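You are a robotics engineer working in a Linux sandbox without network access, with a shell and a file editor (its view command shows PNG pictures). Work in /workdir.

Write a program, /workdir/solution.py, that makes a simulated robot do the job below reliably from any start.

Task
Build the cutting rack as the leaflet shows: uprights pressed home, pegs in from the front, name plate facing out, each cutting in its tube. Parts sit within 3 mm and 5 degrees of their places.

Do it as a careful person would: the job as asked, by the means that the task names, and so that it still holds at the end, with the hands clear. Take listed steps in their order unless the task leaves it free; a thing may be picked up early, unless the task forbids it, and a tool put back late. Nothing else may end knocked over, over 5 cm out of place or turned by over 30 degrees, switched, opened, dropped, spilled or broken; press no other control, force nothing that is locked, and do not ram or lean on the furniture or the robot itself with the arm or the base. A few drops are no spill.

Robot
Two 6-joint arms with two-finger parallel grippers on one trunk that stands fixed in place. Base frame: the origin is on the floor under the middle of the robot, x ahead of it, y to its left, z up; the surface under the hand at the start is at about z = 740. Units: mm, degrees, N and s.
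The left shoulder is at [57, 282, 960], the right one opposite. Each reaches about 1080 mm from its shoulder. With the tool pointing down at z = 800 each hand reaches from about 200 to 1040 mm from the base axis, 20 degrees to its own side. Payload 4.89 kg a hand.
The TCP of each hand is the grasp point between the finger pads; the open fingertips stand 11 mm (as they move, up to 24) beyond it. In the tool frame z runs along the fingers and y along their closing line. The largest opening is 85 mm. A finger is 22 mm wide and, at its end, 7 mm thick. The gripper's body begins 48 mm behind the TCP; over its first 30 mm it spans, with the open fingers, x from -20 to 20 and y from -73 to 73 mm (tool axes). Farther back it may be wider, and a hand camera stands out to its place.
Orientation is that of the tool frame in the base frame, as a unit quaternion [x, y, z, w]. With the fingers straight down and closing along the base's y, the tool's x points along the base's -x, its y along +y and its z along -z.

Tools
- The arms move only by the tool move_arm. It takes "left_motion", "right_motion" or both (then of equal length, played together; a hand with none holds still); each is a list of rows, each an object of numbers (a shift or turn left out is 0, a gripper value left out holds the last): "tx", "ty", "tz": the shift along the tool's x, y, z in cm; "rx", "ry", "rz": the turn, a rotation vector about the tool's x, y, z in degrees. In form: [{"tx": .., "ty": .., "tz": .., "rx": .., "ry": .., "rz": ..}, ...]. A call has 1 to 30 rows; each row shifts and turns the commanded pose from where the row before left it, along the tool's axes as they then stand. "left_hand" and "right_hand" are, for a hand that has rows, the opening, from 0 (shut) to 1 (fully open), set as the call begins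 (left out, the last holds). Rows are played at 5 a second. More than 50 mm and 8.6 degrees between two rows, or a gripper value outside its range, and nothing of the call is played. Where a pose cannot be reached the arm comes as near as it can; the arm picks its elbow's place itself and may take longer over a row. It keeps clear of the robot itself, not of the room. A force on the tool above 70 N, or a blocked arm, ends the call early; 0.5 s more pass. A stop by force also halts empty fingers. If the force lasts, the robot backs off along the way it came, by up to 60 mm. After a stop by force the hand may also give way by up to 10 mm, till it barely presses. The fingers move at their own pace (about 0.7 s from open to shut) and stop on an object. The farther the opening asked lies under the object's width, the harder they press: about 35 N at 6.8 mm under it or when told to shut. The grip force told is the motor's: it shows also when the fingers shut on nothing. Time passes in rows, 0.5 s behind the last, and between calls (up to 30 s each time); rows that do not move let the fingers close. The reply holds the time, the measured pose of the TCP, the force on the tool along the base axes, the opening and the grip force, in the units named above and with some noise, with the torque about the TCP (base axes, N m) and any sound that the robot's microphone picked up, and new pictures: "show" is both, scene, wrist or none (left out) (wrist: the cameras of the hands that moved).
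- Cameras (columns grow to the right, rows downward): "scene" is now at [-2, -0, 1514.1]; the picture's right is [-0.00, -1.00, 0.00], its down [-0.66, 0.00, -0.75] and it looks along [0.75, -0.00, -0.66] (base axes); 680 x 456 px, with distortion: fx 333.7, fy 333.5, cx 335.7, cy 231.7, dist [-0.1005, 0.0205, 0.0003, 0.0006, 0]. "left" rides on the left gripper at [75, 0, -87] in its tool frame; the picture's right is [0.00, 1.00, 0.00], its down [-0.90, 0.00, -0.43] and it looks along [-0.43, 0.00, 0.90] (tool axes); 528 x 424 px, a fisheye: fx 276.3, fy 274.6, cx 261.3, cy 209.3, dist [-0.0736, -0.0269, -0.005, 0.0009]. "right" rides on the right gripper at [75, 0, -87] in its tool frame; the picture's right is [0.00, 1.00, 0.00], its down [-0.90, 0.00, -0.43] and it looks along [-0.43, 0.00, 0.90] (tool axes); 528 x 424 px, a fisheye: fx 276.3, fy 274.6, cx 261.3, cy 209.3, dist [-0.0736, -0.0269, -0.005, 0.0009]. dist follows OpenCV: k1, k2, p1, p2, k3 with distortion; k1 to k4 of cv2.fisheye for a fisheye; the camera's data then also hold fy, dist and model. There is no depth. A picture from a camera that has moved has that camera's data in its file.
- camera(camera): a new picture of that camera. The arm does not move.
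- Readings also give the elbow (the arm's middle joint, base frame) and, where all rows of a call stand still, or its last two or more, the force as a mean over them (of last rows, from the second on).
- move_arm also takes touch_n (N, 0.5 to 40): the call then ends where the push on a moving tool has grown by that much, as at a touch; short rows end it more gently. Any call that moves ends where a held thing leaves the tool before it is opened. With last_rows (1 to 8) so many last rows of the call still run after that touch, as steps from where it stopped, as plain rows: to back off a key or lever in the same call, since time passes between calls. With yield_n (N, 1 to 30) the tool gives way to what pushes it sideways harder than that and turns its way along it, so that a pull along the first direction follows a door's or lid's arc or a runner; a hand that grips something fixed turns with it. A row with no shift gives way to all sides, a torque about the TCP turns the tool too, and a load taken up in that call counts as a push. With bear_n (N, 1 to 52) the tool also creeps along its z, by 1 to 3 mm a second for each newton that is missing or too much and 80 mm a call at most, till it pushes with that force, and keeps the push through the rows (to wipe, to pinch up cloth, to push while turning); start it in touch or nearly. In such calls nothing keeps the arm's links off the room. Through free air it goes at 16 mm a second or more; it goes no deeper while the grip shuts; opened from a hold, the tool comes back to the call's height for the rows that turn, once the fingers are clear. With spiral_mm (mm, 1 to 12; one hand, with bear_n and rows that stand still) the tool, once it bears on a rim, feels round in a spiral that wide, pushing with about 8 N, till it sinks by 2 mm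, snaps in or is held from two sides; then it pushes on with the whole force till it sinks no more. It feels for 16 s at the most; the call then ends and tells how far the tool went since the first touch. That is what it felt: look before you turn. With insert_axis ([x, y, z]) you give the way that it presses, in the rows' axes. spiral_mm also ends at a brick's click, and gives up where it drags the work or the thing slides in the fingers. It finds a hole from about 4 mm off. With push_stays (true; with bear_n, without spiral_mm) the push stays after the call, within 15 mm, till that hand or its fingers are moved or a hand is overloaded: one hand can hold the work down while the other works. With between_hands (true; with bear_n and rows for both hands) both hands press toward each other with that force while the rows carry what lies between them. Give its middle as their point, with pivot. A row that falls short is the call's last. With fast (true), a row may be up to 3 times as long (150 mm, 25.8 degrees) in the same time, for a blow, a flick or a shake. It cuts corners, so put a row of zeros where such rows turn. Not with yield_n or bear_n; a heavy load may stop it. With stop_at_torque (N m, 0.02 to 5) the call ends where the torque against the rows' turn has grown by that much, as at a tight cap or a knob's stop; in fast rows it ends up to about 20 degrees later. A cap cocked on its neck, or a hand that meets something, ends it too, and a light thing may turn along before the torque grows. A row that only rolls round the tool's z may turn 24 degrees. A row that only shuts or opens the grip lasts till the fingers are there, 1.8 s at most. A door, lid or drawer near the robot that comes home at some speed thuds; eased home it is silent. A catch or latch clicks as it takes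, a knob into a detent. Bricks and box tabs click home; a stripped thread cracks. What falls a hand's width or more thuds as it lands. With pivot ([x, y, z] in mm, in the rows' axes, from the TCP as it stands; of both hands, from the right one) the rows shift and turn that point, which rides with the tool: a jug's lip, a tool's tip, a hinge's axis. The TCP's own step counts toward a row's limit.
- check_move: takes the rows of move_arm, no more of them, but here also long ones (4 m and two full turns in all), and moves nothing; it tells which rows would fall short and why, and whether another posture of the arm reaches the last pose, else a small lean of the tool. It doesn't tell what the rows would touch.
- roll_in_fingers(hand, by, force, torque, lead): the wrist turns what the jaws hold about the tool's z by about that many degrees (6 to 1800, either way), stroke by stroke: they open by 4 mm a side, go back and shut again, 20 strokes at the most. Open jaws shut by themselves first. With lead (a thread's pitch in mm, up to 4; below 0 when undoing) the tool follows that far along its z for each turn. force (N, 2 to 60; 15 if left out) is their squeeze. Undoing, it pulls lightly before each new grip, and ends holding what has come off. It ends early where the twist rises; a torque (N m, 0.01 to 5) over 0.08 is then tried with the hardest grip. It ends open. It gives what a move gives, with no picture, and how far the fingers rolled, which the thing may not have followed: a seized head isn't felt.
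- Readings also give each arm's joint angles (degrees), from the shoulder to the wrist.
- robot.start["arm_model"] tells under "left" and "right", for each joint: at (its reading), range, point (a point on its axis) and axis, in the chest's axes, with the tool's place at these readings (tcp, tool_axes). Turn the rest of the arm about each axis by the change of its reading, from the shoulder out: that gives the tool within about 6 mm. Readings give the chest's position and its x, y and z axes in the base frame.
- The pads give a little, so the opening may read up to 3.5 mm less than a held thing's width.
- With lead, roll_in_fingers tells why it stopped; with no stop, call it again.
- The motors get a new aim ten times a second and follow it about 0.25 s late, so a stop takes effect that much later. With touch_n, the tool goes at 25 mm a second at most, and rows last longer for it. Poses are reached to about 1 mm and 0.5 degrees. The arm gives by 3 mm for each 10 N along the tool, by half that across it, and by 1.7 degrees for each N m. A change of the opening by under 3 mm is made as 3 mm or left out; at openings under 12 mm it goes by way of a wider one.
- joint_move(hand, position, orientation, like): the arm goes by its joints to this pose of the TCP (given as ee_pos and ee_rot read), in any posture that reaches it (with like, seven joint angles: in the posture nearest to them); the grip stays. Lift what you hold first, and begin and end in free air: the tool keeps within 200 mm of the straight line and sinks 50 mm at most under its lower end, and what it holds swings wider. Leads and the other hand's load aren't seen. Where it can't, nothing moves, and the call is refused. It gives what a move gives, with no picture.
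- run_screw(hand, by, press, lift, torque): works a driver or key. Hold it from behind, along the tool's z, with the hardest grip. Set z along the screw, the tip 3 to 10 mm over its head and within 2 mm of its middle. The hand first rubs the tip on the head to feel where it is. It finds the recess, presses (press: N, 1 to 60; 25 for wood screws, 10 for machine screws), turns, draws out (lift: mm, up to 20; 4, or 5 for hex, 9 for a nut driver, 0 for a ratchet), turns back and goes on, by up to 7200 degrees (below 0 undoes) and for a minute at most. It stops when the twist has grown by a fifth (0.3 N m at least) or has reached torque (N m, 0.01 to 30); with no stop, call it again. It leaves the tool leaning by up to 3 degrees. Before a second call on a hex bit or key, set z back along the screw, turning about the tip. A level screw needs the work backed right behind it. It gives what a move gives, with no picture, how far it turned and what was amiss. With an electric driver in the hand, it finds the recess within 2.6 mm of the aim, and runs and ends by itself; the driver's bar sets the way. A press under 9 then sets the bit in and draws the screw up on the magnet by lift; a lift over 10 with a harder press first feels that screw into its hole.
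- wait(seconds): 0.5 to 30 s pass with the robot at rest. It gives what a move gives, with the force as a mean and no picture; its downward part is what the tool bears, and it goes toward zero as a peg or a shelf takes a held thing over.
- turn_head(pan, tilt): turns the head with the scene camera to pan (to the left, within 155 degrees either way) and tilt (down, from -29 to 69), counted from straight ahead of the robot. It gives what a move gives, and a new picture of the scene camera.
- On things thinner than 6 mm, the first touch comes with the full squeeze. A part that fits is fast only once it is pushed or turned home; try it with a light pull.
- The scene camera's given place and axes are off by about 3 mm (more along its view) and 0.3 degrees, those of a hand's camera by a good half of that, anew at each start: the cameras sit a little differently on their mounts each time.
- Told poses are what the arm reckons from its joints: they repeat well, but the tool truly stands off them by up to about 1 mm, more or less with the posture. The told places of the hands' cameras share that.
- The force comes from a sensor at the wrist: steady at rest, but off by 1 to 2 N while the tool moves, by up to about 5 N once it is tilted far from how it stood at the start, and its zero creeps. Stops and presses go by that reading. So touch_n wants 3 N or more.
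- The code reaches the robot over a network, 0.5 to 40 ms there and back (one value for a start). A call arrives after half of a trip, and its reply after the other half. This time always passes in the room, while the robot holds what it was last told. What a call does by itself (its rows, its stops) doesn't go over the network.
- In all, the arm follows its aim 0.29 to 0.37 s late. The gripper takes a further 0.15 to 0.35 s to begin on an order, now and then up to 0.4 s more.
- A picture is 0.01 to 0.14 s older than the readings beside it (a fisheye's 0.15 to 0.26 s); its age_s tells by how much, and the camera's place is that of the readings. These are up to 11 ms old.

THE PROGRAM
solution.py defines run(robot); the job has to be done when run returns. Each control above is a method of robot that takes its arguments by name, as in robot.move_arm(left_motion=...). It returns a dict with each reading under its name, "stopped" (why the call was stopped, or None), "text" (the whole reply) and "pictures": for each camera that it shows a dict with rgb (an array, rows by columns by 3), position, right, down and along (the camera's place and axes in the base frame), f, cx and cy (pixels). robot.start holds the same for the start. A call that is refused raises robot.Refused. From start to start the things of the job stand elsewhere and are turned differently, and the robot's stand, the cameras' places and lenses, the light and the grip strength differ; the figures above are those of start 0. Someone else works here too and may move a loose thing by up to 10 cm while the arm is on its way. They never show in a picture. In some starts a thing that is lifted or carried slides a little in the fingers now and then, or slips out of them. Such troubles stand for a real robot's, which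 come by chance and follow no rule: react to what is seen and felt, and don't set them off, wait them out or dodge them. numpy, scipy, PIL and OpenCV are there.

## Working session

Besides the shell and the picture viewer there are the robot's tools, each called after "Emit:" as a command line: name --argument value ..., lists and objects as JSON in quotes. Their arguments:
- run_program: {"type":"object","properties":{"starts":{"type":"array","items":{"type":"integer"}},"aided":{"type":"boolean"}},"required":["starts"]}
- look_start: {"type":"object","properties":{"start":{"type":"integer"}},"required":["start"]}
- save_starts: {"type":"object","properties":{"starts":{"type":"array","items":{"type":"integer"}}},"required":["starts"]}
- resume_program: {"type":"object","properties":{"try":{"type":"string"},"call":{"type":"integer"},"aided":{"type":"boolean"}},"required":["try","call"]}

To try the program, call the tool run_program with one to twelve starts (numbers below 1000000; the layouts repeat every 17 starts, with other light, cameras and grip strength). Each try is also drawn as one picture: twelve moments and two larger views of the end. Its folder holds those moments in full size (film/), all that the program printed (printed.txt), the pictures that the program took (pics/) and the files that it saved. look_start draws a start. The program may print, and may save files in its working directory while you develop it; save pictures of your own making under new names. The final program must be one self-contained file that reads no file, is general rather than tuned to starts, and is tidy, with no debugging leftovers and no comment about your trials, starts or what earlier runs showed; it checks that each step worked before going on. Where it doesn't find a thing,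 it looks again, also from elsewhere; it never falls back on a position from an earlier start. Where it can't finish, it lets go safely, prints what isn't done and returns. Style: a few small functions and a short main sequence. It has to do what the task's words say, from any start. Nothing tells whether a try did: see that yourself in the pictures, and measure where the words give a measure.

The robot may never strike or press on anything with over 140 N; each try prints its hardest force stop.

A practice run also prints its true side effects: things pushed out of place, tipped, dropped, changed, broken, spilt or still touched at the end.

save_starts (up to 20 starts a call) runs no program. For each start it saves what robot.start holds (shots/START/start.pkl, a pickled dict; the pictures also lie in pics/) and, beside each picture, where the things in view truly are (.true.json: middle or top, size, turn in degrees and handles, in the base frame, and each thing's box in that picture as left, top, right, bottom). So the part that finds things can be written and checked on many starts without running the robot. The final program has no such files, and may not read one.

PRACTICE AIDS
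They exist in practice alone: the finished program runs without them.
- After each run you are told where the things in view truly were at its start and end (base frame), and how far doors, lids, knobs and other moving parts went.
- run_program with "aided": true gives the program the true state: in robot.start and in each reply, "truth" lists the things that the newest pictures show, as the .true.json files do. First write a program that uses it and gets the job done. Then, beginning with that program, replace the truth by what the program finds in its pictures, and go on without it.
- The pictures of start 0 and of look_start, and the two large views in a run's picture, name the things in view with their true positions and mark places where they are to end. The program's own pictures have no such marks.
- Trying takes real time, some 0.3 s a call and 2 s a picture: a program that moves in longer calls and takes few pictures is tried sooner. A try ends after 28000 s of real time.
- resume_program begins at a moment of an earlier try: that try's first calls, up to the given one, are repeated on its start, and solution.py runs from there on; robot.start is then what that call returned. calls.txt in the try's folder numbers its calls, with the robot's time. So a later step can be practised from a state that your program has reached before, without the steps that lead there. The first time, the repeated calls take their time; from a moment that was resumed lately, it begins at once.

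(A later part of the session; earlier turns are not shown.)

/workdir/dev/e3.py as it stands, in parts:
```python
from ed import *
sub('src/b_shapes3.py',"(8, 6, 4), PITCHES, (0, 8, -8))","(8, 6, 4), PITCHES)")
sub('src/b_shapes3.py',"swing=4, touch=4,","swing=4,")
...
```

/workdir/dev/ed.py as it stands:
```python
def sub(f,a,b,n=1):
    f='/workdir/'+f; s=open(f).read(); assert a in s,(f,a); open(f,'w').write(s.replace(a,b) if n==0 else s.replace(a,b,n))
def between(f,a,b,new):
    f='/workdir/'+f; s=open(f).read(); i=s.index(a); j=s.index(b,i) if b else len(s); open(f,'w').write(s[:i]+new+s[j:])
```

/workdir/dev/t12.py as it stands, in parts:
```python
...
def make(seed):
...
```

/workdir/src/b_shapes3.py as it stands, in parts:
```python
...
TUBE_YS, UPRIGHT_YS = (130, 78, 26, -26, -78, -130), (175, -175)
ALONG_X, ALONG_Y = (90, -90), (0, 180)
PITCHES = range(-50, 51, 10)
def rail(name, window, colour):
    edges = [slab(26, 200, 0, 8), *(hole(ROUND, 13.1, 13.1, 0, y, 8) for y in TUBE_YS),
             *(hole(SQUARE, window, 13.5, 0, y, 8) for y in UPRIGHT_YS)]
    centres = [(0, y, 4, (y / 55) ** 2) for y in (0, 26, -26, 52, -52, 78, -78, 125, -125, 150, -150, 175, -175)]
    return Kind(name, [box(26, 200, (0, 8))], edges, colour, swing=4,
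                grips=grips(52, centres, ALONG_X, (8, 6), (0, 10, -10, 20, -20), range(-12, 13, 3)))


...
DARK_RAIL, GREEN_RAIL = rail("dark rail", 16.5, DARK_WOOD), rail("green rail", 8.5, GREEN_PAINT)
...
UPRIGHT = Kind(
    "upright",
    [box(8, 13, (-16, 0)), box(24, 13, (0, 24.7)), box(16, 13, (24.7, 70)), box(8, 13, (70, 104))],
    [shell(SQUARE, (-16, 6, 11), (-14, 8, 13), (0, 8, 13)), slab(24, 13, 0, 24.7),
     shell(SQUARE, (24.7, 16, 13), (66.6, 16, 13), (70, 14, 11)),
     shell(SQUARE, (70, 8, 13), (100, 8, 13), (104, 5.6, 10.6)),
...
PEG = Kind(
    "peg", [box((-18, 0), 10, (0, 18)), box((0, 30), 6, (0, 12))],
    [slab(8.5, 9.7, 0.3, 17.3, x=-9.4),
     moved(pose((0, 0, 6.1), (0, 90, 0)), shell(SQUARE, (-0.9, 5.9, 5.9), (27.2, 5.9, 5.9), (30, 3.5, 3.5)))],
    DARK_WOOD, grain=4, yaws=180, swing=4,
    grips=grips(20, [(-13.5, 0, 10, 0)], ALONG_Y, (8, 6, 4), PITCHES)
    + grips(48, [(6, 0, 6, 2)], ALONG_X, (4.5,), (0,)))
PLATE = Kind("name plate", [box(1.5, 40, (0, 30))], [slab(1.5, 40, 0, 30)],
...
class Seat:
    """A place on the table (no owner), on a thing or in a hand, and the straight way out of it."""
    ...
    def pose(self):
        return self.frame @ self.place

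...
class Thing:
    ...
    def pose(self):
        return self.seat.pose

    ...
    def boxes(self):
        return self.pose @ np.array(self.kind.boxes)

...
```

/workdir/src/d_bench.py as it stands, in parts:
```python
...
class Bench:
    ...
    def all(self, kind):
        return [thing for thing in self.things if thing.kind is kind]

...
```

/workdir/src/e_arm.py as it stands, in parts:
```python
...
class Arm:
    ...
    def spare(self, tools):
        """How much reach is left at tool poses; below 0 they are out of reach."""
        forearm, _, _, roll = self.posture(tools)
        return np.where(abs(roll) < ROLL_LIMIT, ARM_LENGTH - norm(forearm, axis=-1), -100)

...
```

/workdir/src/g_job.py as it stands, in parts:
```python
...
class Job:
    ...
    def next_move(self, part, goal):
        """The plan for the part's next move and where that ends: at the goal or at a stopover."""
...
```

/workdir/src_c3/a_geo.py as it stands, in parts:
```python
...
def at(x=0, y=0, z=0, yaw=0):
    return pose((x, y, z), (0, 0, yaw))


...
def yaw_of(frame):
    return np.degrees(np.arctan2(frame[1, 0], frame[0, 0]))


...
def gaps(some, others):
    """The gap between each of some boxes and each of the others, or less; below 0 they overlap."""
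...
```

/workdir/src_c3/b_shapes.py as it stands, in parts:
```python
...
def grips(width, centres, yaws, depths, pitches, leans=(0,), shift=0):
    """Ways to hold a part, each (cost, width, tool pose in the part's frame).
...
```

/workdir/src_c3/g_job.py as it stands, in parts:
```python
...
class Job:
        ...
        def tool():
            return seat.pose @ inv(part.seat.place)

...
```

```bash
cd /workdir/dev && export OMP_NUM_THREADS=1 OPENBLAS_NUM_THREADS=1 && cat > e5.py <<'E'
from ed import *
sub('src/b_shapes3.py',"grips=grips(52, centres, ALONG_X, (8, 6), (0, 10, -10, 20, -20), range(-12, 13, 3)))","grips=grips(52, centres, ALONG_X, (8, 6, 4), range(-40, 41, 10), range(-12, 13, 3), shift=0.12))")
sub('src/b_shapes3.py',"+ grips(48, [(6, 0, 6, 2)], ALONG_X, (4.5,), (0,)))","+ grips(48, [(6, 0, 6, 2)], ALONG_X, (4.5, 3), PITCHES, shift=0.15))")
E
python3 e5.py; cat > t13.py <<'E'
from t12 import *
import time
mode=sys.argv[1]
for s in map(int,sys.argv[2:]) if mode=='g' else range(int(sys.argv[2]),int(sys.argv[3])):
    j=make(s); b=j.base; t0=time.time()
    U=j.bench.all(UPRIGHT)
    for u,y in zip(U,UPRIGHT_YS): u.seat=Seat(b,at(5,y,24))
    j.bench.all(DARK_RAIL)[0].seat=Seat(b,at(5,0,48.7))
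    g=j.bench.all(GREEN_RAIL)[0]; goal=Seat(b,at(5,0,94),(0,0,45))
    if mode=='g':
        p,seat=j.next_move(g,goal); print(s,g.pose[:2,3].round(),round(p.cost,1),seat is goal,p.arm and (p.arm.side,p.tool[:3,3].round(),(g.pose@p.tool)[:2,2].round(2),p.arm.spare(at(z=30)@g.pose@p.tool).round()),round(time.time()-t0,1))
    else:
        g.seat=goal; r=np.random.default_rng(s); peg=j.bench.all(PEG)[s%2]; T=peg.pose
        while 1:
            a=r.uniform(0,7); d=r.uniform(30,100); peg.pose=at(d*np.cos(a),d*np.sin(a))@T
            gap=gaps(peg.boxes,j.bench.boxes(without=[peg])).min()
            if gap>8: break
        p,seat=j.next_move(peg,Seat(U[0],at(-8,0,78.2),(-38,0,0)))
        if p.cost>25:
            O=[t for t in j.bench.things if t is not peg and t.seat.owner is None]; near=sorted((round(float(gaps(peg.boxes,t.boxes).min())),t.kind.name) for t in O)[:2]
            print(s,(peg.pose-b.pose)[:2,3].round(),round(yaw_of(peg.pose)),p.cost,near)
E
(python3 t13.py g 4 13 47 51 64 66 > ../tmp/o1 & python3 t13.py p 0 120 > ../tmp/o2; wait; cat ../tmp/o1 ../tmp/o2)
```

```text
4 [1008.   32.] 14.0 True ('left', array([-1., 81., 17.]), array([ 0.17, -0.48]), np.float64(1.0)) 0.3
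13 [1023.   86.] inf True None 0.2
47 [1003.   82.] 22.7 True ('right', array([  -3., -130.,   20.]), array([0.23, 0.48]), np.float64(5.0)) 0.3
51 [1021.  -15.] inf True None 0.2
64 [999.  42.] 23.9 True ('right', array([   1., -132.,   20.]), array([0.07, 0.64]), np.float64(1.0)) 0.7
66 [996.  93.] 20.5 True ('right', array([  -1., -155.,   20.]), array([0.13, 0.48]), np.float64(7.0)) 0.5
9 [-129.  392.] 98 inf [(13, 'cutting block'), (43, 'peg')]
47 [-75. 325.] 113 inf [(11, 'tube holder'), (14, 'cutting block')]
74 [-34. 366.] -5 inf [(25, 'cutting block'), (41, 'tube holder')]
76 [-150.  246.] -81 inf [(10, 'tube holder'), (85, 'cutting block')]
96 [-10. 335.] 22 inf [(17, 'cutting block'), (22, 'tube holder')]
112 [-57. 402.] 121 inf [(12, 'cutting block'), (25, 'peg')]
116 [-113.  411.] 168 inf [(12, 'peg'), (29, 'cutting block')]
```

```bash
cd /workdir && ls && ls src dev && wc -l src/*.py && cat mk.sh ev.sh lg.sh
```

```text
__pycache__
dev
ev.sh
lg.sh
mk.sh
pics
runs
shots
solution.py
src
src_c3
start0
tmp
dev:
base.py
c1.py
c2.py
c3.py
col.py
e1.py
e2.py
e3.py
e4.py
e5.py
ed.py
fit.py
lib.py
m1.py
m2.py
m3.py
m4.py
mklay.py
sf.py
t1.py
t10.py
t11.py
t12.py
t13.py
t2.py
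t5.py
t6.py
t7.py
t8.py
t9.py
v1.py
view.py
wrap.py
x1.py

src:
a_geo.py
b_shapes.py
b_shapes2.py
b_shapes3.py
c_view.py
d_bench.py
e_arm.py
f_job.py
g_job.py
  107 src/a_geo.py
   58 src/b_shapes.py
   20 src/b_shapes2.py
  126 src/b_shapes3.py
  203 src/c_view.py
   62 src/d_bench.py
  111 src/e_arm.py
   87 src/f_job.py
  347 src/g_job.py
 1121 total
#!/bin/bash
# usage: mk.sh [STOP] [RESUME]   |  mk.sh final
cd /workdir
if [ "$1" = final ]; then cat src/*.py > solution.py; else
{ cat src/*.py; echo; echo "STOP=${1:-99}; RESUME='${2}'"; cat dev/wrap.py; } > solution.py; fi
python3 -m py_compile solution.py && wc -l solution.py
#!/bin/bash
# events of a run
for f in /workdir/runs/$1*/log.txt; do echo "## $(basename $(dirname $f)) steps $(grep -c '=== STEP' $f) $(tail -1 $f)"; grep 'TROUBLE\|RECOVER\|SPIRAL\|!! [a-z]\|thud\|Error' $f | grep -v 'it sank and' | cut -c1-${2:-140}; done
#!/bin/bash
# brief log
grep -v '^  ' /workdir/runs/$1*/log.txt -h | cut -c1-150 | grep -v 'grip [0-9.]* -> [0-9.]* 0\.' | grep -v 'holder sup\|n=6 \|n=25 '
```

```bash
cd /workdir && cat src/a_geo.py src/b_shapes*.py
```

```text
"""Builds the cutting rack of the leaflet.

Every thing on the table is a small model: boxes for clearance and sight lines, edges for
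measuring. Colour finds a thing, its edges fix its pose. Each part is measured before it is
gripped, in the fingers, and again in its place. Units are mm, degrees and N; poses are 4x4.
"""
from dataclasses import dataclass
from functools import cached_property, lru_cache
from itertools import islice, product

import cv2
import numpy as np
from numpy.linalg import inv, norm
from scipy.ndimage import gaussian_filter1d, maximum_filter
from scipy.spatial.transform import Rotation

TABLE = 740.0
BENCH = np.array([(540, -650), (1120, 650)])
PLAN, PLAN_STEP = BENCH + [(-90, -120), (90, 120)], 2.5
X, Y, Z = np.eye(3)
CUBE = np.array(list(product((-1, 1), repeat=3)))
NO_BOXES = np.zeros((0, 4, 4))


class Trouble(Exception):
    """A step went otherwise than planned."""


# ---------------------------------------------------------------- geometry

def pose(position=(0, 0, 0), rotvec=(0, 0, 0)):
    result = np.eye(4)
    result[:3, :3] = Rotation.from_rotvec(rotvec, degrees=True).as_matrix()
    result[:3, 3] = position
    return result


def at(x=0, y=0, z=0, yaw=0):
    return pose((x, y, z), (0, 0, yaw))


DOWN = pose(rotvec=(0, 180, 0))


def apply(frame, points):
    return points @ frame[:3, :3].T + frame[:3, 3]


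def unit(vectors):
    return vectors / (norm(vectors, axis=-1, keepdims=True) + 1e-9)


def rotvec(frame):
    return Rotation.from_matrix(frame[:3, :3]).as_rotvec(degrees=True)


def yaw_of(frame):
    return np.degrees(np.arctan2(frame[1, 0], frame[0, 0]))


def distance(a, b):
    return norm(a[:3, 3] - b[:3, 3])


def angle(a, b):
    return norm(rotvec(inv(a) @ b))


def box(x, y, z):
    """The matrix that maps the cube -1..1 to a box; each side is a range or a half width."""
    spans = np.array([(-s, s) if np.isscalar(s) else s for s in (x, y, z)], float)
    return at(*spans.mean(1)) @ np.diag([*abs(spans[:, 1] - spans[:, 0]) / 2, 1])


def grown(boxes, margin):
    half = norm(boxes[:, :3, :3], axis=1, keepdims=True)
    result = boxes.copy()
    result[:, :3, :3] *= np.maximum(half + margin, 0.2) / half
    return result


def gaps(some, others):
    """The gap between each of some boxes and each of the others, or less; below 0 they overlap."""
    a, b = np.broadcast_arrays(some[:, None, :3], others[None, :, :3])
    result = (abs(a[..., 3] - b[..., 3]) - abs(a[..., :3]).sum(-1) - abs(b[..., :3]).sum(-1)).max(-1)
    near = result < 10
    a, b = a[near], b[near]
    edges_a, edges_b = (unit(m[..., :3].swapaxes(1, 2)) for m in (a, b))
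    across = np.cross(edges_a[:, :, None], edges_b[:, None]).reshape(-1, 9, 3)
    axes = np.concatenate([edges_a, edges_b, unit(across + 1e-6)], axis=1)
    apart = abs(axes @ (a[..., 3:] - b[..., 3:]))[..., 0]
    result[near] = (apart - abs(axes @ a[..., :3]).sum(-1) - abs(axes @ b[..., :3]).sum(-1)).max(-1)
    return result


def hidden(eye, points, boxes):
    """Tells for each point whether one of the boxes lies between it and the eye."""
    result = np.zeros(points.shape[:-1], bool)
    for to_cube in inv(boxes):
        start = apply(to_cube, eye)
        way = apply(to_cube, points) - start + 1e-12
        low, high = (-1 - start) / way, (1 - start) / way
        enter, leave = np.minimum(low, high).max(-1), np.maximum(low, high).min(-1)
        result |= (enter < leave) & (enter < 1) & (leave > 0)
    return result


# ---------------------------------------------------------------- shapes
# An edge is a row of samples, each a point, the edge's direction and its two faces' normals.

SQUARE = np.array([(1, -1), (1, 1), (-1, 1), (-1, -1)])
ROUND = np.array([(np.cos(a), np.sin(a)) for a in np.radians(np.arange(0, 360, 15))])


def edge(start, end, normal_a, normal_b):
    length = norm(end - start)
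    count = int(np.clip(length / 3, 1, 6 + length / 12))
    return [(start + (end - start) * (i + 1) / (count + 1), unit(end - start), normal_a, normal_b)
            for i in range(count)]


def shell(outline, *levels):
    """The edges of a solid that has the outline at each level (z, half size in x, half size in y)."""
    levels = [(levels[0][0], 0, 0), *levels, (levels[-1][0], 0, 0)]
    rings = np.array([[(a * u, b * v, z) for u, v in outline] for z, a, b in levels], float)
    ahead = np.roll(rings, -1, axis=1)
    faces = unit(np.cross(ahead[1:] - rings[:-1], rings[1:] - ahead[:-1]))
    samples = []
    for i, k in product(range(1, len(levels) - 1), range(len(outline))):
        samples += edge(rings[i, k], ahead[i, k], faces[i - 1, k], faces[i, k])
        if i < len(levels) - 2 and levels[i + 1][0] - levels[i][0] > 4:
            samples += edge(rings[i, k], rings[i + 1, k], faces[i, k - 1], faces[i, k])
    return np.array(samples)


def hole(outline, a, b, x=0, y=0, z=0):
    """The rim of a hole in an upward face."""
    ring = np.array([(x + a * u, y + b * v, z) for u, v in outline], float)
    return np.array([sample for p, q in zip(ring, np.roll(ring, -1, axis=0))
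                     for sample in edge(p, q, Z, np.zeros(3))])


def moved(frame, edges):
    result = edges @ frame[:3, :3].T
    result[:, 0] += frame[:3, 3]
    return result


def slab(a, b, low, high, x=0):
    return moved(at(x), shell(SQUARE, (low, a, b), (high, a, b)))


def grips(width, centres, yaws, depths, pitches, leans=(0,), shift=0):
    """Ways to hold a part, each (cost, width, tool pose in the part's frame).

    The pads meet the part at a centre (x, y, z, cost), that deep from their tips. Pitch turns
    the tool about its closing line, lean tilts that line, and a pitched pad meets the part
    nearer to its lower corner by `shift` for each degree.
    """
    ways = []
    for (*centre, cost), yaw, depth, pitch, lean in product(centres, yaws, depths, pitches, leans):
        tool = at(*centre, yaw) @ DOWN @ pose(rotvec=(lean, 0, 0)) @ pose(rotvec=(0, pitch, 0))
        cost += (lean / 5) ** 2 + (max(depths) - depth) / 3
        ways.append((cost, width, tool @ at(shift * pitch, 0, depth - fingertip(width))))
    return ways
def fingertip(opening):
    """How far the fingertips stand beyond the TCP."""
    return np.sqrt(57 ** 2 - (opening / 2 - 5.7) ** 2) - 32.5


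@lru_cache
def hand_boxes(opening):
    """The gripper in its tool frame: fingers and links, then palm, body, lamp and camera."""
    gap, tip = opening / 2, fingertip(opening)
    finger = [box(11, (gap, gap + 7.5), (tip - 38, tip)),
              box(8, (gap + 7, gap + 13.5), (tip - 38, tip - 4)),
              box(19.5, (gap, gap + 14), (tip - 56, tip - 33)),
              box(14, (gap + 13, gap + 31), (tip - 52, tip - 36)),
              box(19.5, (0.85 * gap, gap + 34), (tip - 66, tip - 52)),
              box(19.5, (0, 58 + gap / 3), (-95, tip - 66))]
    body = [box(20, 42, (-100, -48)), box(38, 38, (-290, -78)),
            box((-58, -30), 20, (-122, -81)), box((60, 101), 22, (-118, -82))]
    return np.array([*finger, *(at(yaw=180) @ part for part in finger), *body])


# ---------------------------------------------------------------- the kit
# A thing's frame has z up, x from the rack's front to its back and y along the rack.
# Colours are log(red / green), log(blue / green) and log(green), less those of the table.

@dataclass(eq=False)
class Kind:
    name: str
    boxes: list
    edges: list
    colour: tuple = None
    grain: float = 11       # the step of the search for it
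    yaws: float = 45        # how far from square it may stand
    grips: list = ()
    swing: float = 1        # how far it may turn as it slides between the pads
    touch: float = 12       # the push that ends a stroke into its seat
    least_fit: float = 0.5  # the share of its edges that must show
    tender: slice = slice(0)    # the boxes that the fingers must keep off


DARK_WOOD, LIGHT_WOOD, GREEN_PAINT = (0.42, -0.28, -0.55), (0.31, -0.36, 0.1), (-0.23, -0.34, -0.15)
LEAVES = {"pothos": (0.02, -0.95), "inch plant": (0.46, 0.23), "coleus": (1.05, -0.16)}
PLANT_ORDER = ["pothos", "inch plant", "coleus"] * 2
TUBE_YS, UPRIGHT_YS = (130, 78, 26, -26, -78, -130), (175, -175)
ALONG_X, ALONG_Y = (90, -90), (0, 180)
PITCHES = range(-50, 51, 10)


def rail(name, window, colour):
    edges = [slab(26, 200, 0, 8), *(hole(ROUND, 13.1, 13.1, 0, y, 8) for y in TUBE_YS),
             *(hole(SQUARE, window, 13.5, 0, y, 8) for y in UPRIGHT_YS)]
    centres = [(0, y, 4, (y / 55) ** 2) for y in (0, 26, -26, 52, -52, 78, -78, 125, -125, 150, -150, 175, -175)]
    return Kind(name, [box(26, 200, (0, 8))], edges, colour, swing=4,
                grips=grips(52, centres, ALONG_X, (8, 6, 4), range(-40, 41, 10), range(-12, 13, 3), shift=0.12))


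BASE = Kind("base", [box(40, 200, (0, 24)), box((-39, -26), 47, (24, 32))],
            [slab(40, 200, 0, 24), *(hole(ROUND, 13.1, 13.1, 5, y, 24) for y in TUBE_YS),
             *(hole(SQUARE, 8.35, 13.35, 5, y, 24) for y in UPRIGHT_YS)], DARK_WOOD)
DARK_RAIL, GREEN_RAIL = rail("dark rail", 16.5, DARK_WOOD), rail("green rail", 8.5, GREEN_PAINT)
REST = Kind("rest", [box(32, (94, 106), (0, 12)), box(32, (-106, -94), (0, 12)), box(6, 94, (0, 12))], [])
HOLDER = Kind("tube holder", [box((-125, 125), 33, (0, 30))], [slab(125, 33, 0, 30)], LIGHT_WOOD)
BLOCK = Kind("cutting block", [box(90, 35, (0, 75))], [slab(90, 35, 0, 75)], LIGHT_WOOD, yaws=90)
STAND = Kind("plate stand", [box(20, 50, (0, 12)), box(6.5, 47, (12, 20))], [slab(20, 50, 0, 12)],
             LIGHT_WOOD, grain=6, yaws=90)
UPRIGHT = Kind(
    "upright",
    [box(8, 13, (-16, 0)), box(24, 13, (0, 24.7)), box(16, 13, (24.7, 70)), box(8, 13, (70, 104))],
    [shell(SQUARE, (-16, 6, 11), (-14, 8, 13), (0, 8, 13)), slab(24, 13, 0, 24.7),
     shell(SQUARE, (24.7, 16, 13), (66.6, 16, 13), (70, 14, 11)),
     shell(SQUARE, (70, 8, 13), (100, 8, 13), (104, 5.6, 10.6)),
     *(moved(pose((0, 0, 84), (0, side, 0)), hole(SQUARE, 6.6, 6.5, z=8)) for side in (90, -90))],
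    LIGHT_WOOD, grain=6,
    grips=grips(26, [(0, 0, 85, 0)], ALONG_Y, (18,), PITCHES))
PEG = Kind(
    "peg", [box((-18, 0), 10, (0, 18)), box((0, 30), 6, (0, 12))],
    [slab(8.5, 9.7, 0.3, 17.3, x=-9.4),
     moved(pose((0, 0, 6.1), (0, 90, 0)), shell(SQUARE, (-0.9, 5.9, 5.9), (27.2, 5.9, 5.9), (30, 3.5, 3.5)))],
    DARK_WOOD, grain=4, yaws=180, swing=4,
    grips=grips(20, [(-13.5, 0, 10, 0)], ALONG_Y, (8, 6, 4), PITCHES)
    + grips(48, [(6, 0, 6, 2)], ALONG_X, (4.5, 3), PITCHES, shift=0.15))
PLATE = Kind("name plate", [box(1.5, 40, (0, 30))], [slab(1.5, 40, 0, 30)],
             grips=grips(80, [(x, 0, 22, abs(x) / 4) for x in (0, -4, -7)], ALONG_Y, (8, 6), PITCHES))
TUBE = Kind("tube", [box(10.3, 10.3, (0, 120))], [hole(ROUND, r, r, z=120.3) for r in (12.4, 10.8)], swing=0.2, least_fit=0.6,
            grips=grips(25, [(0, 0, 108, 0)], range(0, 360, 30), (13, 10, 7), range(-30, 31, 10)))
CUTTING = Kind(
    "cutting", [box(3, 3, (-66, -12)), box(8, 8, (-12, 0)), box(11.3, 11.3, (0, 11)),
                box(3, 18.5, (15, 44)), box(3, 12, (44, 54)), box(3, 7, (54, 62))],
    [shell(ROUND, (0, 13.5, 13.8), (11.6, 13.3, 13.6))], swing=0.6, touch=5, least_fit=0.25, tender=slice(3, None),
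    grips=grips(28, [(0, 0, 6, 0)], [side + turn for side in ALONG_X for turn in range(-30, 31, 10)],
                (4.5, 3.5, 2.5), range(-42, 43, 7), (0, 4, -4), shift=0.18))


@dataclass(eq=False)
class Seat:
    """A place on the table (no owner), on a thing or in a hand, and the straight way out of it."""
    owner: object
    place: np.ndarray
    way: tuple = (0, 0, 30)

    @property
    def frame(self):
        return np.eye(4) if self.owner is None else self.owner.pose

    @property
    def pose(self):
        return self.frame @ self.place

    @property
    def exit(self):
        return pose(self.frame[:3, :3] @ self.way)


@dataclass(eq=False)
class Thing:
    kind: Kind
    seat: Seat
    plant: str = None

    @property
    def pose(self):
        return self.seat.pose

    @pose.setter
    def pose(self, value):
        self.seat = Seat(self.seat.owner, inv(self.seat.frame) @ value, self.seat.way)

    @property
    def boxes(self):
        return self.pose @ np.array(self.kind.boxes)

    @property
    def edges(self):
        return moved(self.pose, np.concatenate(self.kind.edges))

    @property
    def root(self):
        return self.seat.owner.root if isinstance(self.seat.owner, Thing) else self


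CONTENTS = {
    HOLDER: [(UPRIGHT, at(85, 0, 30), 30), *((TUBE, at(x, 0, 8), 35) for x in (-100, -45, 10))],
    BLOCK: [(CUTTING, at(x, 0, 75), 74) for x in (-60, 0, 60)],
    STAND: [(PLATE, at(z=12), 20)],
}
```

```bash
cd /workdir && cat src/c_view.py src/d_bench.py src/e_arm.py
```

```text
# ---------------------------------------------------------------- seeing

class View:
    """A picture with its camera's pose, and the boxes of the hands that stand in it."""

    def __init__(self, picture, mount, hands):
        self.lens, self.hands = picture, hands
        self.rgb = picture["rgb"].astype(np.float32)
        axes = np.column_stack([picture[name] for name in ("right", "down", "along")])
        self.pose = pose(picture["position"], rotvec(axes)) @ mount

    @property
    def eye(self):
        return self.pose[:3, 3]

    def project(self, points, mount=np.eye(4)):
        x, y, z = np.moveaxis(apply(inv(self.pose @ mount), points), -1, 0)
        k = self.lens["dist"]
        if self.lens["model"] == "fisheye":
            radius = np.hypot(x, y) + 1e-9
            off = np.minimum(np.arctan2(radius, z), 1.2)
            scale = off * np.polyval([*k[::-1], 1], off ** 2) / radius
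            u, v = x * scale, y * scale
        else:
            x, y = x / z, y / z
            r2 = x * x + y * y
            scale = np.polyval([k[4], k[1], k[0], 1], r2)
            u = x * scale + 2 * k[2] * x * y + k[3] * (r2 + 2 * x * x)
            v = y * scale + 2 * k[3] * x * y + k[2] * (r2 + 2 * y * y)
        return np.stack([self.lens["cx"] + self.lens["f"] * u, self.lens["cy"] + self.lens["fy"] * v], -1)

    def shows(self, points, boxes):
        """Tells which points lie in the picture, hidden neither by the boxes nor by a hand."""
        pixels = self.project(points)
        inside = ((pixels > 4) & (pixels < np.array(self.rgb.shape[1::-1]) - 5)).all(-1)
        ahead = unit(points - self.eye) @ self.pose[:3, 2] > 0.55
        return inside & ahead & ~hidden(self.eye, points, np.concatenate([boxes, self.hands]))

    def sample(self, pixels):
        return cv2.remap(self.rgb, pixels.astype(np.float32), None, cv2.INTER_CUBIC,
                         borderMode=cv2.BORDER_REPLICATE)

    @cached_property
    def plan(self):
        """The picture's colours laid out on the table's plane, less the table's; NaN where unseen."""
        points = table_grid(PLAN, PLAN_STEP)
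        red, green, blue = np.moveaxis(np.log(self.sample(self.project(points)).clip(0) + 8), -1, 0)
        colours = np.dstack([red - green, blue - green, green])
        colours[~self.shows(points, NO_BOXES)] = np.nan
        inner = ((points[..., :2] > BENCH[0]) & (points[..., :2] < BENCH[1])).all(-1)
        blueness = np.where(inner, colours[..., 1] - colours[..., 0], np.nan)
        return colours - np.median(colours[blueness >= np.nanpercentile(blueness, 66)], axis=0)

    def cells(self, points):
        """The row and column in the plan where points show."""
        sight = points - self.eye
        ground = self.eye[:2] + sight[..., :2] * (TABLE - self.eye[2]) / sight[..., 2:]
        return np.rint((ground - PLAN[0]) / PLAN_STEP).astype(np.int32)

    def likeness(self, colour, boxes):
        """How much the plan looks like that colour, from 0 to 1; NaN where the boxes cover it."""
        hue, off = np.array(colour[:2]), self.plan - colour
        share = self.plan[..., :2] @ hue / (hue @ hue)
        aside = off[..., :2] @ unit(hue[::-1] * (1, -1))
        image = np.clip(1.5 * share - 0.2, 0, 1) * np.exp(-(aside / 0.25) ** 2 - (off[..., 2] / 1.1) ** 2)
        for part in boxes:
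            cv2.fillConvexPoly(image, cv2.convexHull(self.cells(apply(part, CUBE))[:, ::-1].copy()), np.nan)
        return image


def table_grid(area, step):
    return np.dstack(np.broadcast_arrays(*np.ix_(*(np.arange(*span, step) for span in area.T)), TABLE))


def pick_out(image, cells):
    return image[tuple(np.moveaxis(cells.clip(0, np.array(image.shape[:2]) - 1), -1, 0))]


def sightings(kind, rest, views, boxes, area):
    """Poses on the table where the colour steps as it would at the kind's outline, best first."""
    edges = moved(rest, np.concatenate(kind.edges))
    edges = edges[norm(edges[:, 2] + edges[:, 3], axis=1) > 1.1]
    middle = edges[:, 0].mean(0)
    edges[:, 0] -= middle
    endwise = abs(edges[:, 2, 0] + edges[:, 3, 0]) > abs(edges[:, 2, 1] + edges[:, 3, 1])
    edges = np.concatenate([half[np.linspace(0, len(half) - 1, 24).astype(int)]
                            for half in (edges[endwise], edges[~endwise])])
    spots = table_grid(area, kind.grain).reshape(-1, 3) + middle * Z
    step = np.degrees(1.4 * kind.grain / norm(edges[:, 0, :2], axis=1).max())
    yaws = np.arange(-kind.yaws, kind.yaws, step)
    total, count = np.zeros((2, len(yaws), len(spots)))
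    for view in views:
        image = view.likeness(kind.colour, boxes)
        near = pick_out(maximum_filter(image > 0.5, kind.grain), view.cells(spots))
        for i, yaw in enumerate(yaws):
            points, _, face_a, face_b = moved(at(yaw=yaw), edges).swapaxes(0, 1)
            outward = (face_a + face_b) * (0.4 * kind.grain + 0.5)
            inner, outer = (pick_out(image, view.cells(spots[near, None] + points + k * outward)) for k in (-1, 1))
            a, b = ((view.eye - spots[near]) @ face.T - (points * face).sum(1) for face in (face_a, face_b))
            rise = np.where(a * b < 0, inner - outer, np.nan)
            total[i, near] += np.nansum(rise, axis=1)
            count[i, near] += np.isfinite(rise).sum(1)
    scores = total / (count + 15)
    while scores.max() > 0.2:
        i, j = np.unravel_index(np.argmax(scores), scores.shape)
        yield scores[i, j], at(*spots[j], yaws[i]) @ at(*-middle) @ rest
        scores[np.ix_(abs(yaws - yaws[i]) < 2.5 * step, norm(spots - spots[j], axis=1) < 2.5 * kind.grain)] = 0


def visible_edges(view, edges, boxes):
    """The samples of the edges that a view shows; of a round face only the outline counts."""
    sight = unit(view.eye - edges[:, 0])
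    facing = np.einsum("nij,nj->ni", edges[:, 2:], sight)
    smooth = (edges[:, 2] * edges[:, 3]).sum(1) > 0.9
    keep = np.where(smooth, facing.prod(1) < 0, facing.max(1) > 0.15)
    keep &= abs((sight * edges[:, 1]).sum(1)) < 0.98
    return edges[keep][view.shows(edges[keep, 0], boxes)]


def contrast_across(view, pixels, along, across, offsets, blur):
    """How clearly an edge runs at each offset across each sample, from 0 to 1."""
    lines = pixels[:, None] + offsets[:, None] * across[:, None]
    profile = np.mean([view.sample(lines + k * along[:, None]) for k in (-1.5, -0.5, 0.5, 1.5)], 0)
    step = offsets[1] - offsets[0]
    slope = norm(gaussian_filter1d(profile, blur / step, axis=1, order=1), axis=2) / step
    return slope / (slope + 4 + 0.02 * profile.mean(2))


def probe(shown, trace, x, reach):
    """Looks across the edges up to `reach` pixels to either side of where parameters x put them.

    Gives the offsets, the contrast there, and how each sample moves with each parameter.
    """
    offsets = np.linspace(-reach - 1.5, reach + 1.5, 61)
    contrast, motion = [], []
    for view, edges in shown:
        pixels = trace(x, view, edges[:, 0])
        along = unit(trace(x, view, edges[:, 0] + 0.1 * edges[:, 1]) - pixels)
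        across = along[:, ::-1] * (-1, 1)
        contrast.append(contrast_across(view, pixels, along, across, offsets, max(0.6, reach / 20)))
        motion.append(np.transpose([((trace(x + d, view, edges[:, 0]) - pixels) * across).sum(1) * 100
                                    for d in np.eye(len(x)) / 100]))
    return offsets, np.concatenate(contrast), np.concatenate(motion)


def best_jump(offsets, contrast, motion, scale):
    """Of many steps of about that scale, the one that lays most samples on edges."""
    steps = np.random.default_rng(0).normal(size=(3000, motion.shape[1])) * scale
    steps[0] = 0
    index = np.rint((steps @ motion.T - offsets[0]) / (offsets[1] - offsets[0]))
    index = np.clip(index, 0, len(offsets) - 1).astype(int)
    score = maximum_filter(contrast, (1, 3))[np.arange(len(contrast)), index].mean(1)
    return steps[np.argmax(score - 0.002 * (steps ** 2).sum(1))]


def nearest_edges(offsets, contrast, reach):
    """For each sample the offset of the edge that it belongs to, and that edge's contrast."""
    before, here, after = contrast[:, :-2], contrast[:, 1:-1], contrast[:, 2:]
    peaks = here * (here >= before) * (here > after)
    best = np.argmax(peaks * np.exp(-(offsets[1:-1] / reach) ** 2), axis=1)
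    a, b, c, strength = (v[np.arange(len(best)), best] for v in (before, here, after, peaks))
    fine = np.clip((a - c) / (2 * (a - 2 * b + c) - 1e-9), -1, 1)
    return offsets[1:-1][best] + fine * (offsets[1] - offsets[0]), strength


def align(edges, views, boxes, frame, spread):
    """Fits edges (base frame) to the views.

    `spread` says how far they may shift and turn about the axes of `frame`, and with six more
    values how far the camera may on its mount. Gives the edges' motion, the mount's, and the
    share of the visible samples that then lie on an edge.
    """
    free = np.flatnonzero(spread)

    def motions(x):
        full = np.zeros(12)
        full[free] = x * np.asarray(spread)[free]
        return frame @ pose(full[:3], full[3:6]) @ inv(frame), pose(full[6:9], full[9:])

    def trace(x, view, points):
        motion, mount = motions(x)
        return view.project(apply(motion, points), mount)

    shown = [(view, visible_edges(view, edges, boxes)) for view in views]
    shown = [(view, seen) for view, seen in shown if len(seen) >= 12]
    x = np.zeros(len(free))
    if not shown:
        return *motions(x), 0.0
    sway = np.percentile(norm(probe(shown, trace, x, 1)[2], axis=1), 80)
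    for scale in (1, 0.5, 0.25, 0.12):
        if sway * scale > 1:
            x += best_jump(*probe(shown, trace, x, 3 * sway * scale), scale)
    for reach in (2.5, 1.8, 1.5):
        offsets, contrast, motion = probe(shown, trace, x, reach)
        miss, strength = nearest_edges(offsets, contrast, reach)
        for _ in range(5):
            weight = strength ** 2 / (1 + (miss / (reach / 3.5)) ** 2) ** 2
            step = np.linalg.solve(motion.T * weight @ motion + np.eye(len(x)), motion.T @ (weight * miss) - x)
            x, miss = x + step, miss - motion @ step
    pixels_per_mm = np.concatenate([view.lens["f"] / norm(seen[:, 0] - view.eye, axis=1) for view, seen in shown])
    return *motions(x), np.mean((abs(miss) < np.maximum(0.8, 0.55 * pixels_per_mm)) & (strength > 0.3))


# ---------------------------------------------------------------- what stands where

TABLE_BOX = box((400, 1300), 900, (TABLE - 40, TABLE))
IN_SEAT = (0.7, 0.7, 0.5, 1, 1, 1)
GOOD_FIT = 0.5


def on_table(kind, reach):
    """The spread of a thing that stands on the table and may be about `reach` off."""
    radius = max(norm(part[:2, :3].sum(1)) for part in kind.boxes)
    return reach, reach, 0, 0, 0, np.degrees(reach / radius)


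def around(thing, reach):
    return thing.pose[:2, 3] + np.array([[-reach], [reach]])


class Bench:
    """The things on the table, as last measured."""

    def __init__(self):
        self.things = []

    def all(self, kind):
        return [thing for thing in self.things if thing.kind is kind]

    def family(self, thing):
        return [thing] + [t for child in self.things if child.seat.owner is thing for t in self.family(child)]

    def boxes(self, without=()):
        return np.concatenate([NO_BOXES, *(t.boxes for t in self.things if t not in without)])

    def add(self, kind, place):
        thing = Thing(kind, Seat(None, place))
        self.things += [thing, *(Thing(part, Seat(thing, seat, (0, 0, rise)))
                                 for part, seat, rise in CONTENTS.get(kind, ()))]
        return thing

    def fit(self, thing, views, spread, frame=None):
        """Moves a thing, with what it carries, onto its edges in the views; tells how well they fit."""
        edges = np.concatenate([t.edges for t in self.family(thing)])
        frame = at(*thing.pose[:3, 3]) if frame is None else frame
        motion, _, support = align(edges, views, grown(self.boxes(), -1.5), frame, spread)
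        if support > thing.kind.least_fit:
            thing.pose = motion @ thing.pose
        return support

    def search(self, thing, views, area=BENCH):
        """Looks for a thing anywhere in an area of the table; tells whether it is found."""
        kind, before, others = thing.kind, thing.seat, self.boxes(without=self.family(thing))
        rest = at(z=12 if kind in (DARK_RAIL, GREEN_RAIL) else 0)
        close = [view for view in views if len(view.hands)] or views
        best = 0, before
        for score, place in islice(sightings(kind, rest, views, others, area), 4):
            thing.seat = Seat(None, place)
            support = min(self.fit(thing, close, on_table(kind, reach)) for reach in (0.5 * kind.grain, 1))
            if support > GOOD_FIT and gaps(thing.boxes, np.array([TABLE_BOX, *others])).min() > -4:
                best = max(best, (support + 0.5 * score, thing.seat), key=lambda entry: entry[0])
        thing.seat = best[1]
        return best[1] is not before


# ---------------------------------------------------------------- the arms

WRIST_BEHIND_TCP, WRIST_LINK, WRIST_ASIDE, ARM_LENGTH, ROLL_LIMIT = 242, 100, 134, 808, 168


def tool_at(x, y, z, lean_x=0, lean_y=0, yaw=0):
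    return pose((x, y, z), (lean_x, lean_y, 0)) @ at(yaw=yaw) @ DOWN


class Arm:
    """One arm: where it is, what it can reach, and its moves."""

    def __init__(self, robot, side):
        self.robot, self.side, self.sign = robot, side, 1 if side == "left" else -1
        start = robot.start
        self.shoulder = start["chest position"] + start["arm_model"][side]["point"][0] @ np.array(start["chest axes"])
        self.mount = np.eye(4)
        self.read(start)

    def read(self, reply):
        turn = Rotation.from_quat(reply[self.side + "_ee_rot"]).as_rotvec(degrees=True)
        self.pose = pose(reply[self.side + "_ee_pos"], turn)
        self.opening, self.grip_force = reply[self.side + "_opening"], reply[self.side + "_grip_force"]

    def settle(self):
        self.read(self.robot.wait(seconds=0.5))
        return self

    def posture(self, tools):
        """For tool poses: the forearm's end from the shoulder, the wrist's link and side, its roll."""
        along = tools[..., :3, 2]
        wrist = tools[..., :3, 3] - WRIST_BEHIND_TCP * along - self.shoulder
        heading = np.arctan2(wrist[..., 1], wrist[..., 0])
        heading += self.sign * np.arcsin(WRIST_ASIDE / norm(wrist[..., :2], axis=-1).clip(WRIST_ASIDE))
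        left = np.stack([-np.sin(heading), np.cos(heading), 0 * heading], -1)
        link = unit(np.cross(along, left))
        roll = np.degrees(np.arctan2(*(-(link * tools[..., :3, axis]).sum(-1) for axis in (1, 0))))
        return wrist + self.sign * WRIST_ASIDE * left - WRIST_LINK * link, link, left, roll

    def spare(self, tools):
        """How much reach is left at tool poses; below 0 they are out of reach."""
        forearm, _, _, roll = self.posture(tools)
        return np.where(abs(roll) < ROLL_LIMIT, ARM_LENGTH - norm(forearm, axis=-1), -100)

    def within_reach(self, tool):
        """The pose, drawn in toward the shoulder as far as need be."""
        forearm = self.posture(tool)[0]
        excess = norm(forearm[:2]) - np.sqrt(ARM_LENGTH ** 2 - forearm[2] ** 2)
        return pose(-max(0, excess) * unit(forearm * (1, 1, 0))) @ tool

    def boxes(self, tools, opening):
        """The hand, the wrist and the forearm's end at tool poses."""
        forearm, link, left, _ = self.posture(tools)
        frames = np.zeros((2, *tools.shape))
        frames[..., 3, 3] = 1
        for frame, (x, y) in zip(frames, ((link, -self.sign * left), (unit(-forearm), left))):
            frame[..., :3, :] = np.stack([x, y, np.cross(x, y), self.shoulder + forearm], -1)
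        parts = [tools @ part for part in hand_boxes(opening)]
        return np.stack([*parts, frames[0] @ box(55, (0, 190), 55), frames[1] @ box((-55, 300), 55, 55)], -3)

    def line(self, start, end, step):
        """Poses from start to end, about a step apart, that don't wind the wrist past its stop."""
        ends = []
        for tool in (start, end):
            lean = unit(np.cross(-Z, tool[:3, 2])) * np.degrees(np.arccos(np.clip(-tool[2, 2], -1, 1)))
            yaw = yaw_of(pose(rotvec=-lean) @ tool @ DOWN)
            ends.append([*tool[:3, 3], *lean[:2], yaw + 360 * round((self.posture(tool)[3] - yaw) / 360)])
        change = np.subtract(*ends)
        count = int(max(norm(change[:3]) / step, norm(change[3:]) / min(7, step / 2))) + 1
        return [tool_at(*values) for values in np.linspace(*ends, count + 1)[1:]]

    def follow(self, path, **options):
        """Moves through the poses; gives the reason if the move ends early."""
        for first in range(0, len(path), 30):
            poses = [self.pose, *path[first:first + 30]]
            steps = [inv(a) @ b for a, b in zip(poses, poses[1:])]
            rows = [dict(zip(("tx", "ty", "tz", "rx", "ry", "rz"), map(float, (*s[:3, 3] / 10, *rotvec(s)))))
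                    for s in steps]
            reply = self.robot.move_arm(**{self.side + "_motion": rows}, **options)
            self.read(reply)
            if reply["stopped"] or distance(self.pose, poses[-1]) > 15:
                return reply["stopped"] or "fell short"
        return None

    def slide(self, goal, step=4, **options):
        return self.follow(self.line(self.pose, goal, step), **options)

    def shift(self, by, step=4, **options):
        return self.slide(pose(by) @ self.pose, step, **options)

    def feel_in(self):
        """Feels round for the hole that the held part has just missed."""
        self.follow([self.pose] * 5, bear_n=8, spiral_mm=3.5, insert_axis=(-self.pose[2, :3]).tolist())

    def grip(self, opening):
        self.follow([self.pose], **{self.side + "_hand": float(np.clip(opening / 85, 0, 1))})

    def clasp(self, width):
        """Shuts the fingers on a soft thing only until they just bear on it."""
        for opening in width - np.arange(1.7, 4, 0.7):
            self.grip(opening)
            if np.mean([self.settle().grip_force for _ in range(3)]) > 0.35:
                return
            self.grip(opening + 4)

    def look(self):
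        self.settle()
        picture = self.robot.camera(camera=self.side)["pictures"][self.side]
        return View(picture, self.mount, self.pose @ hand_boxes(self.opening)[:-1])
```

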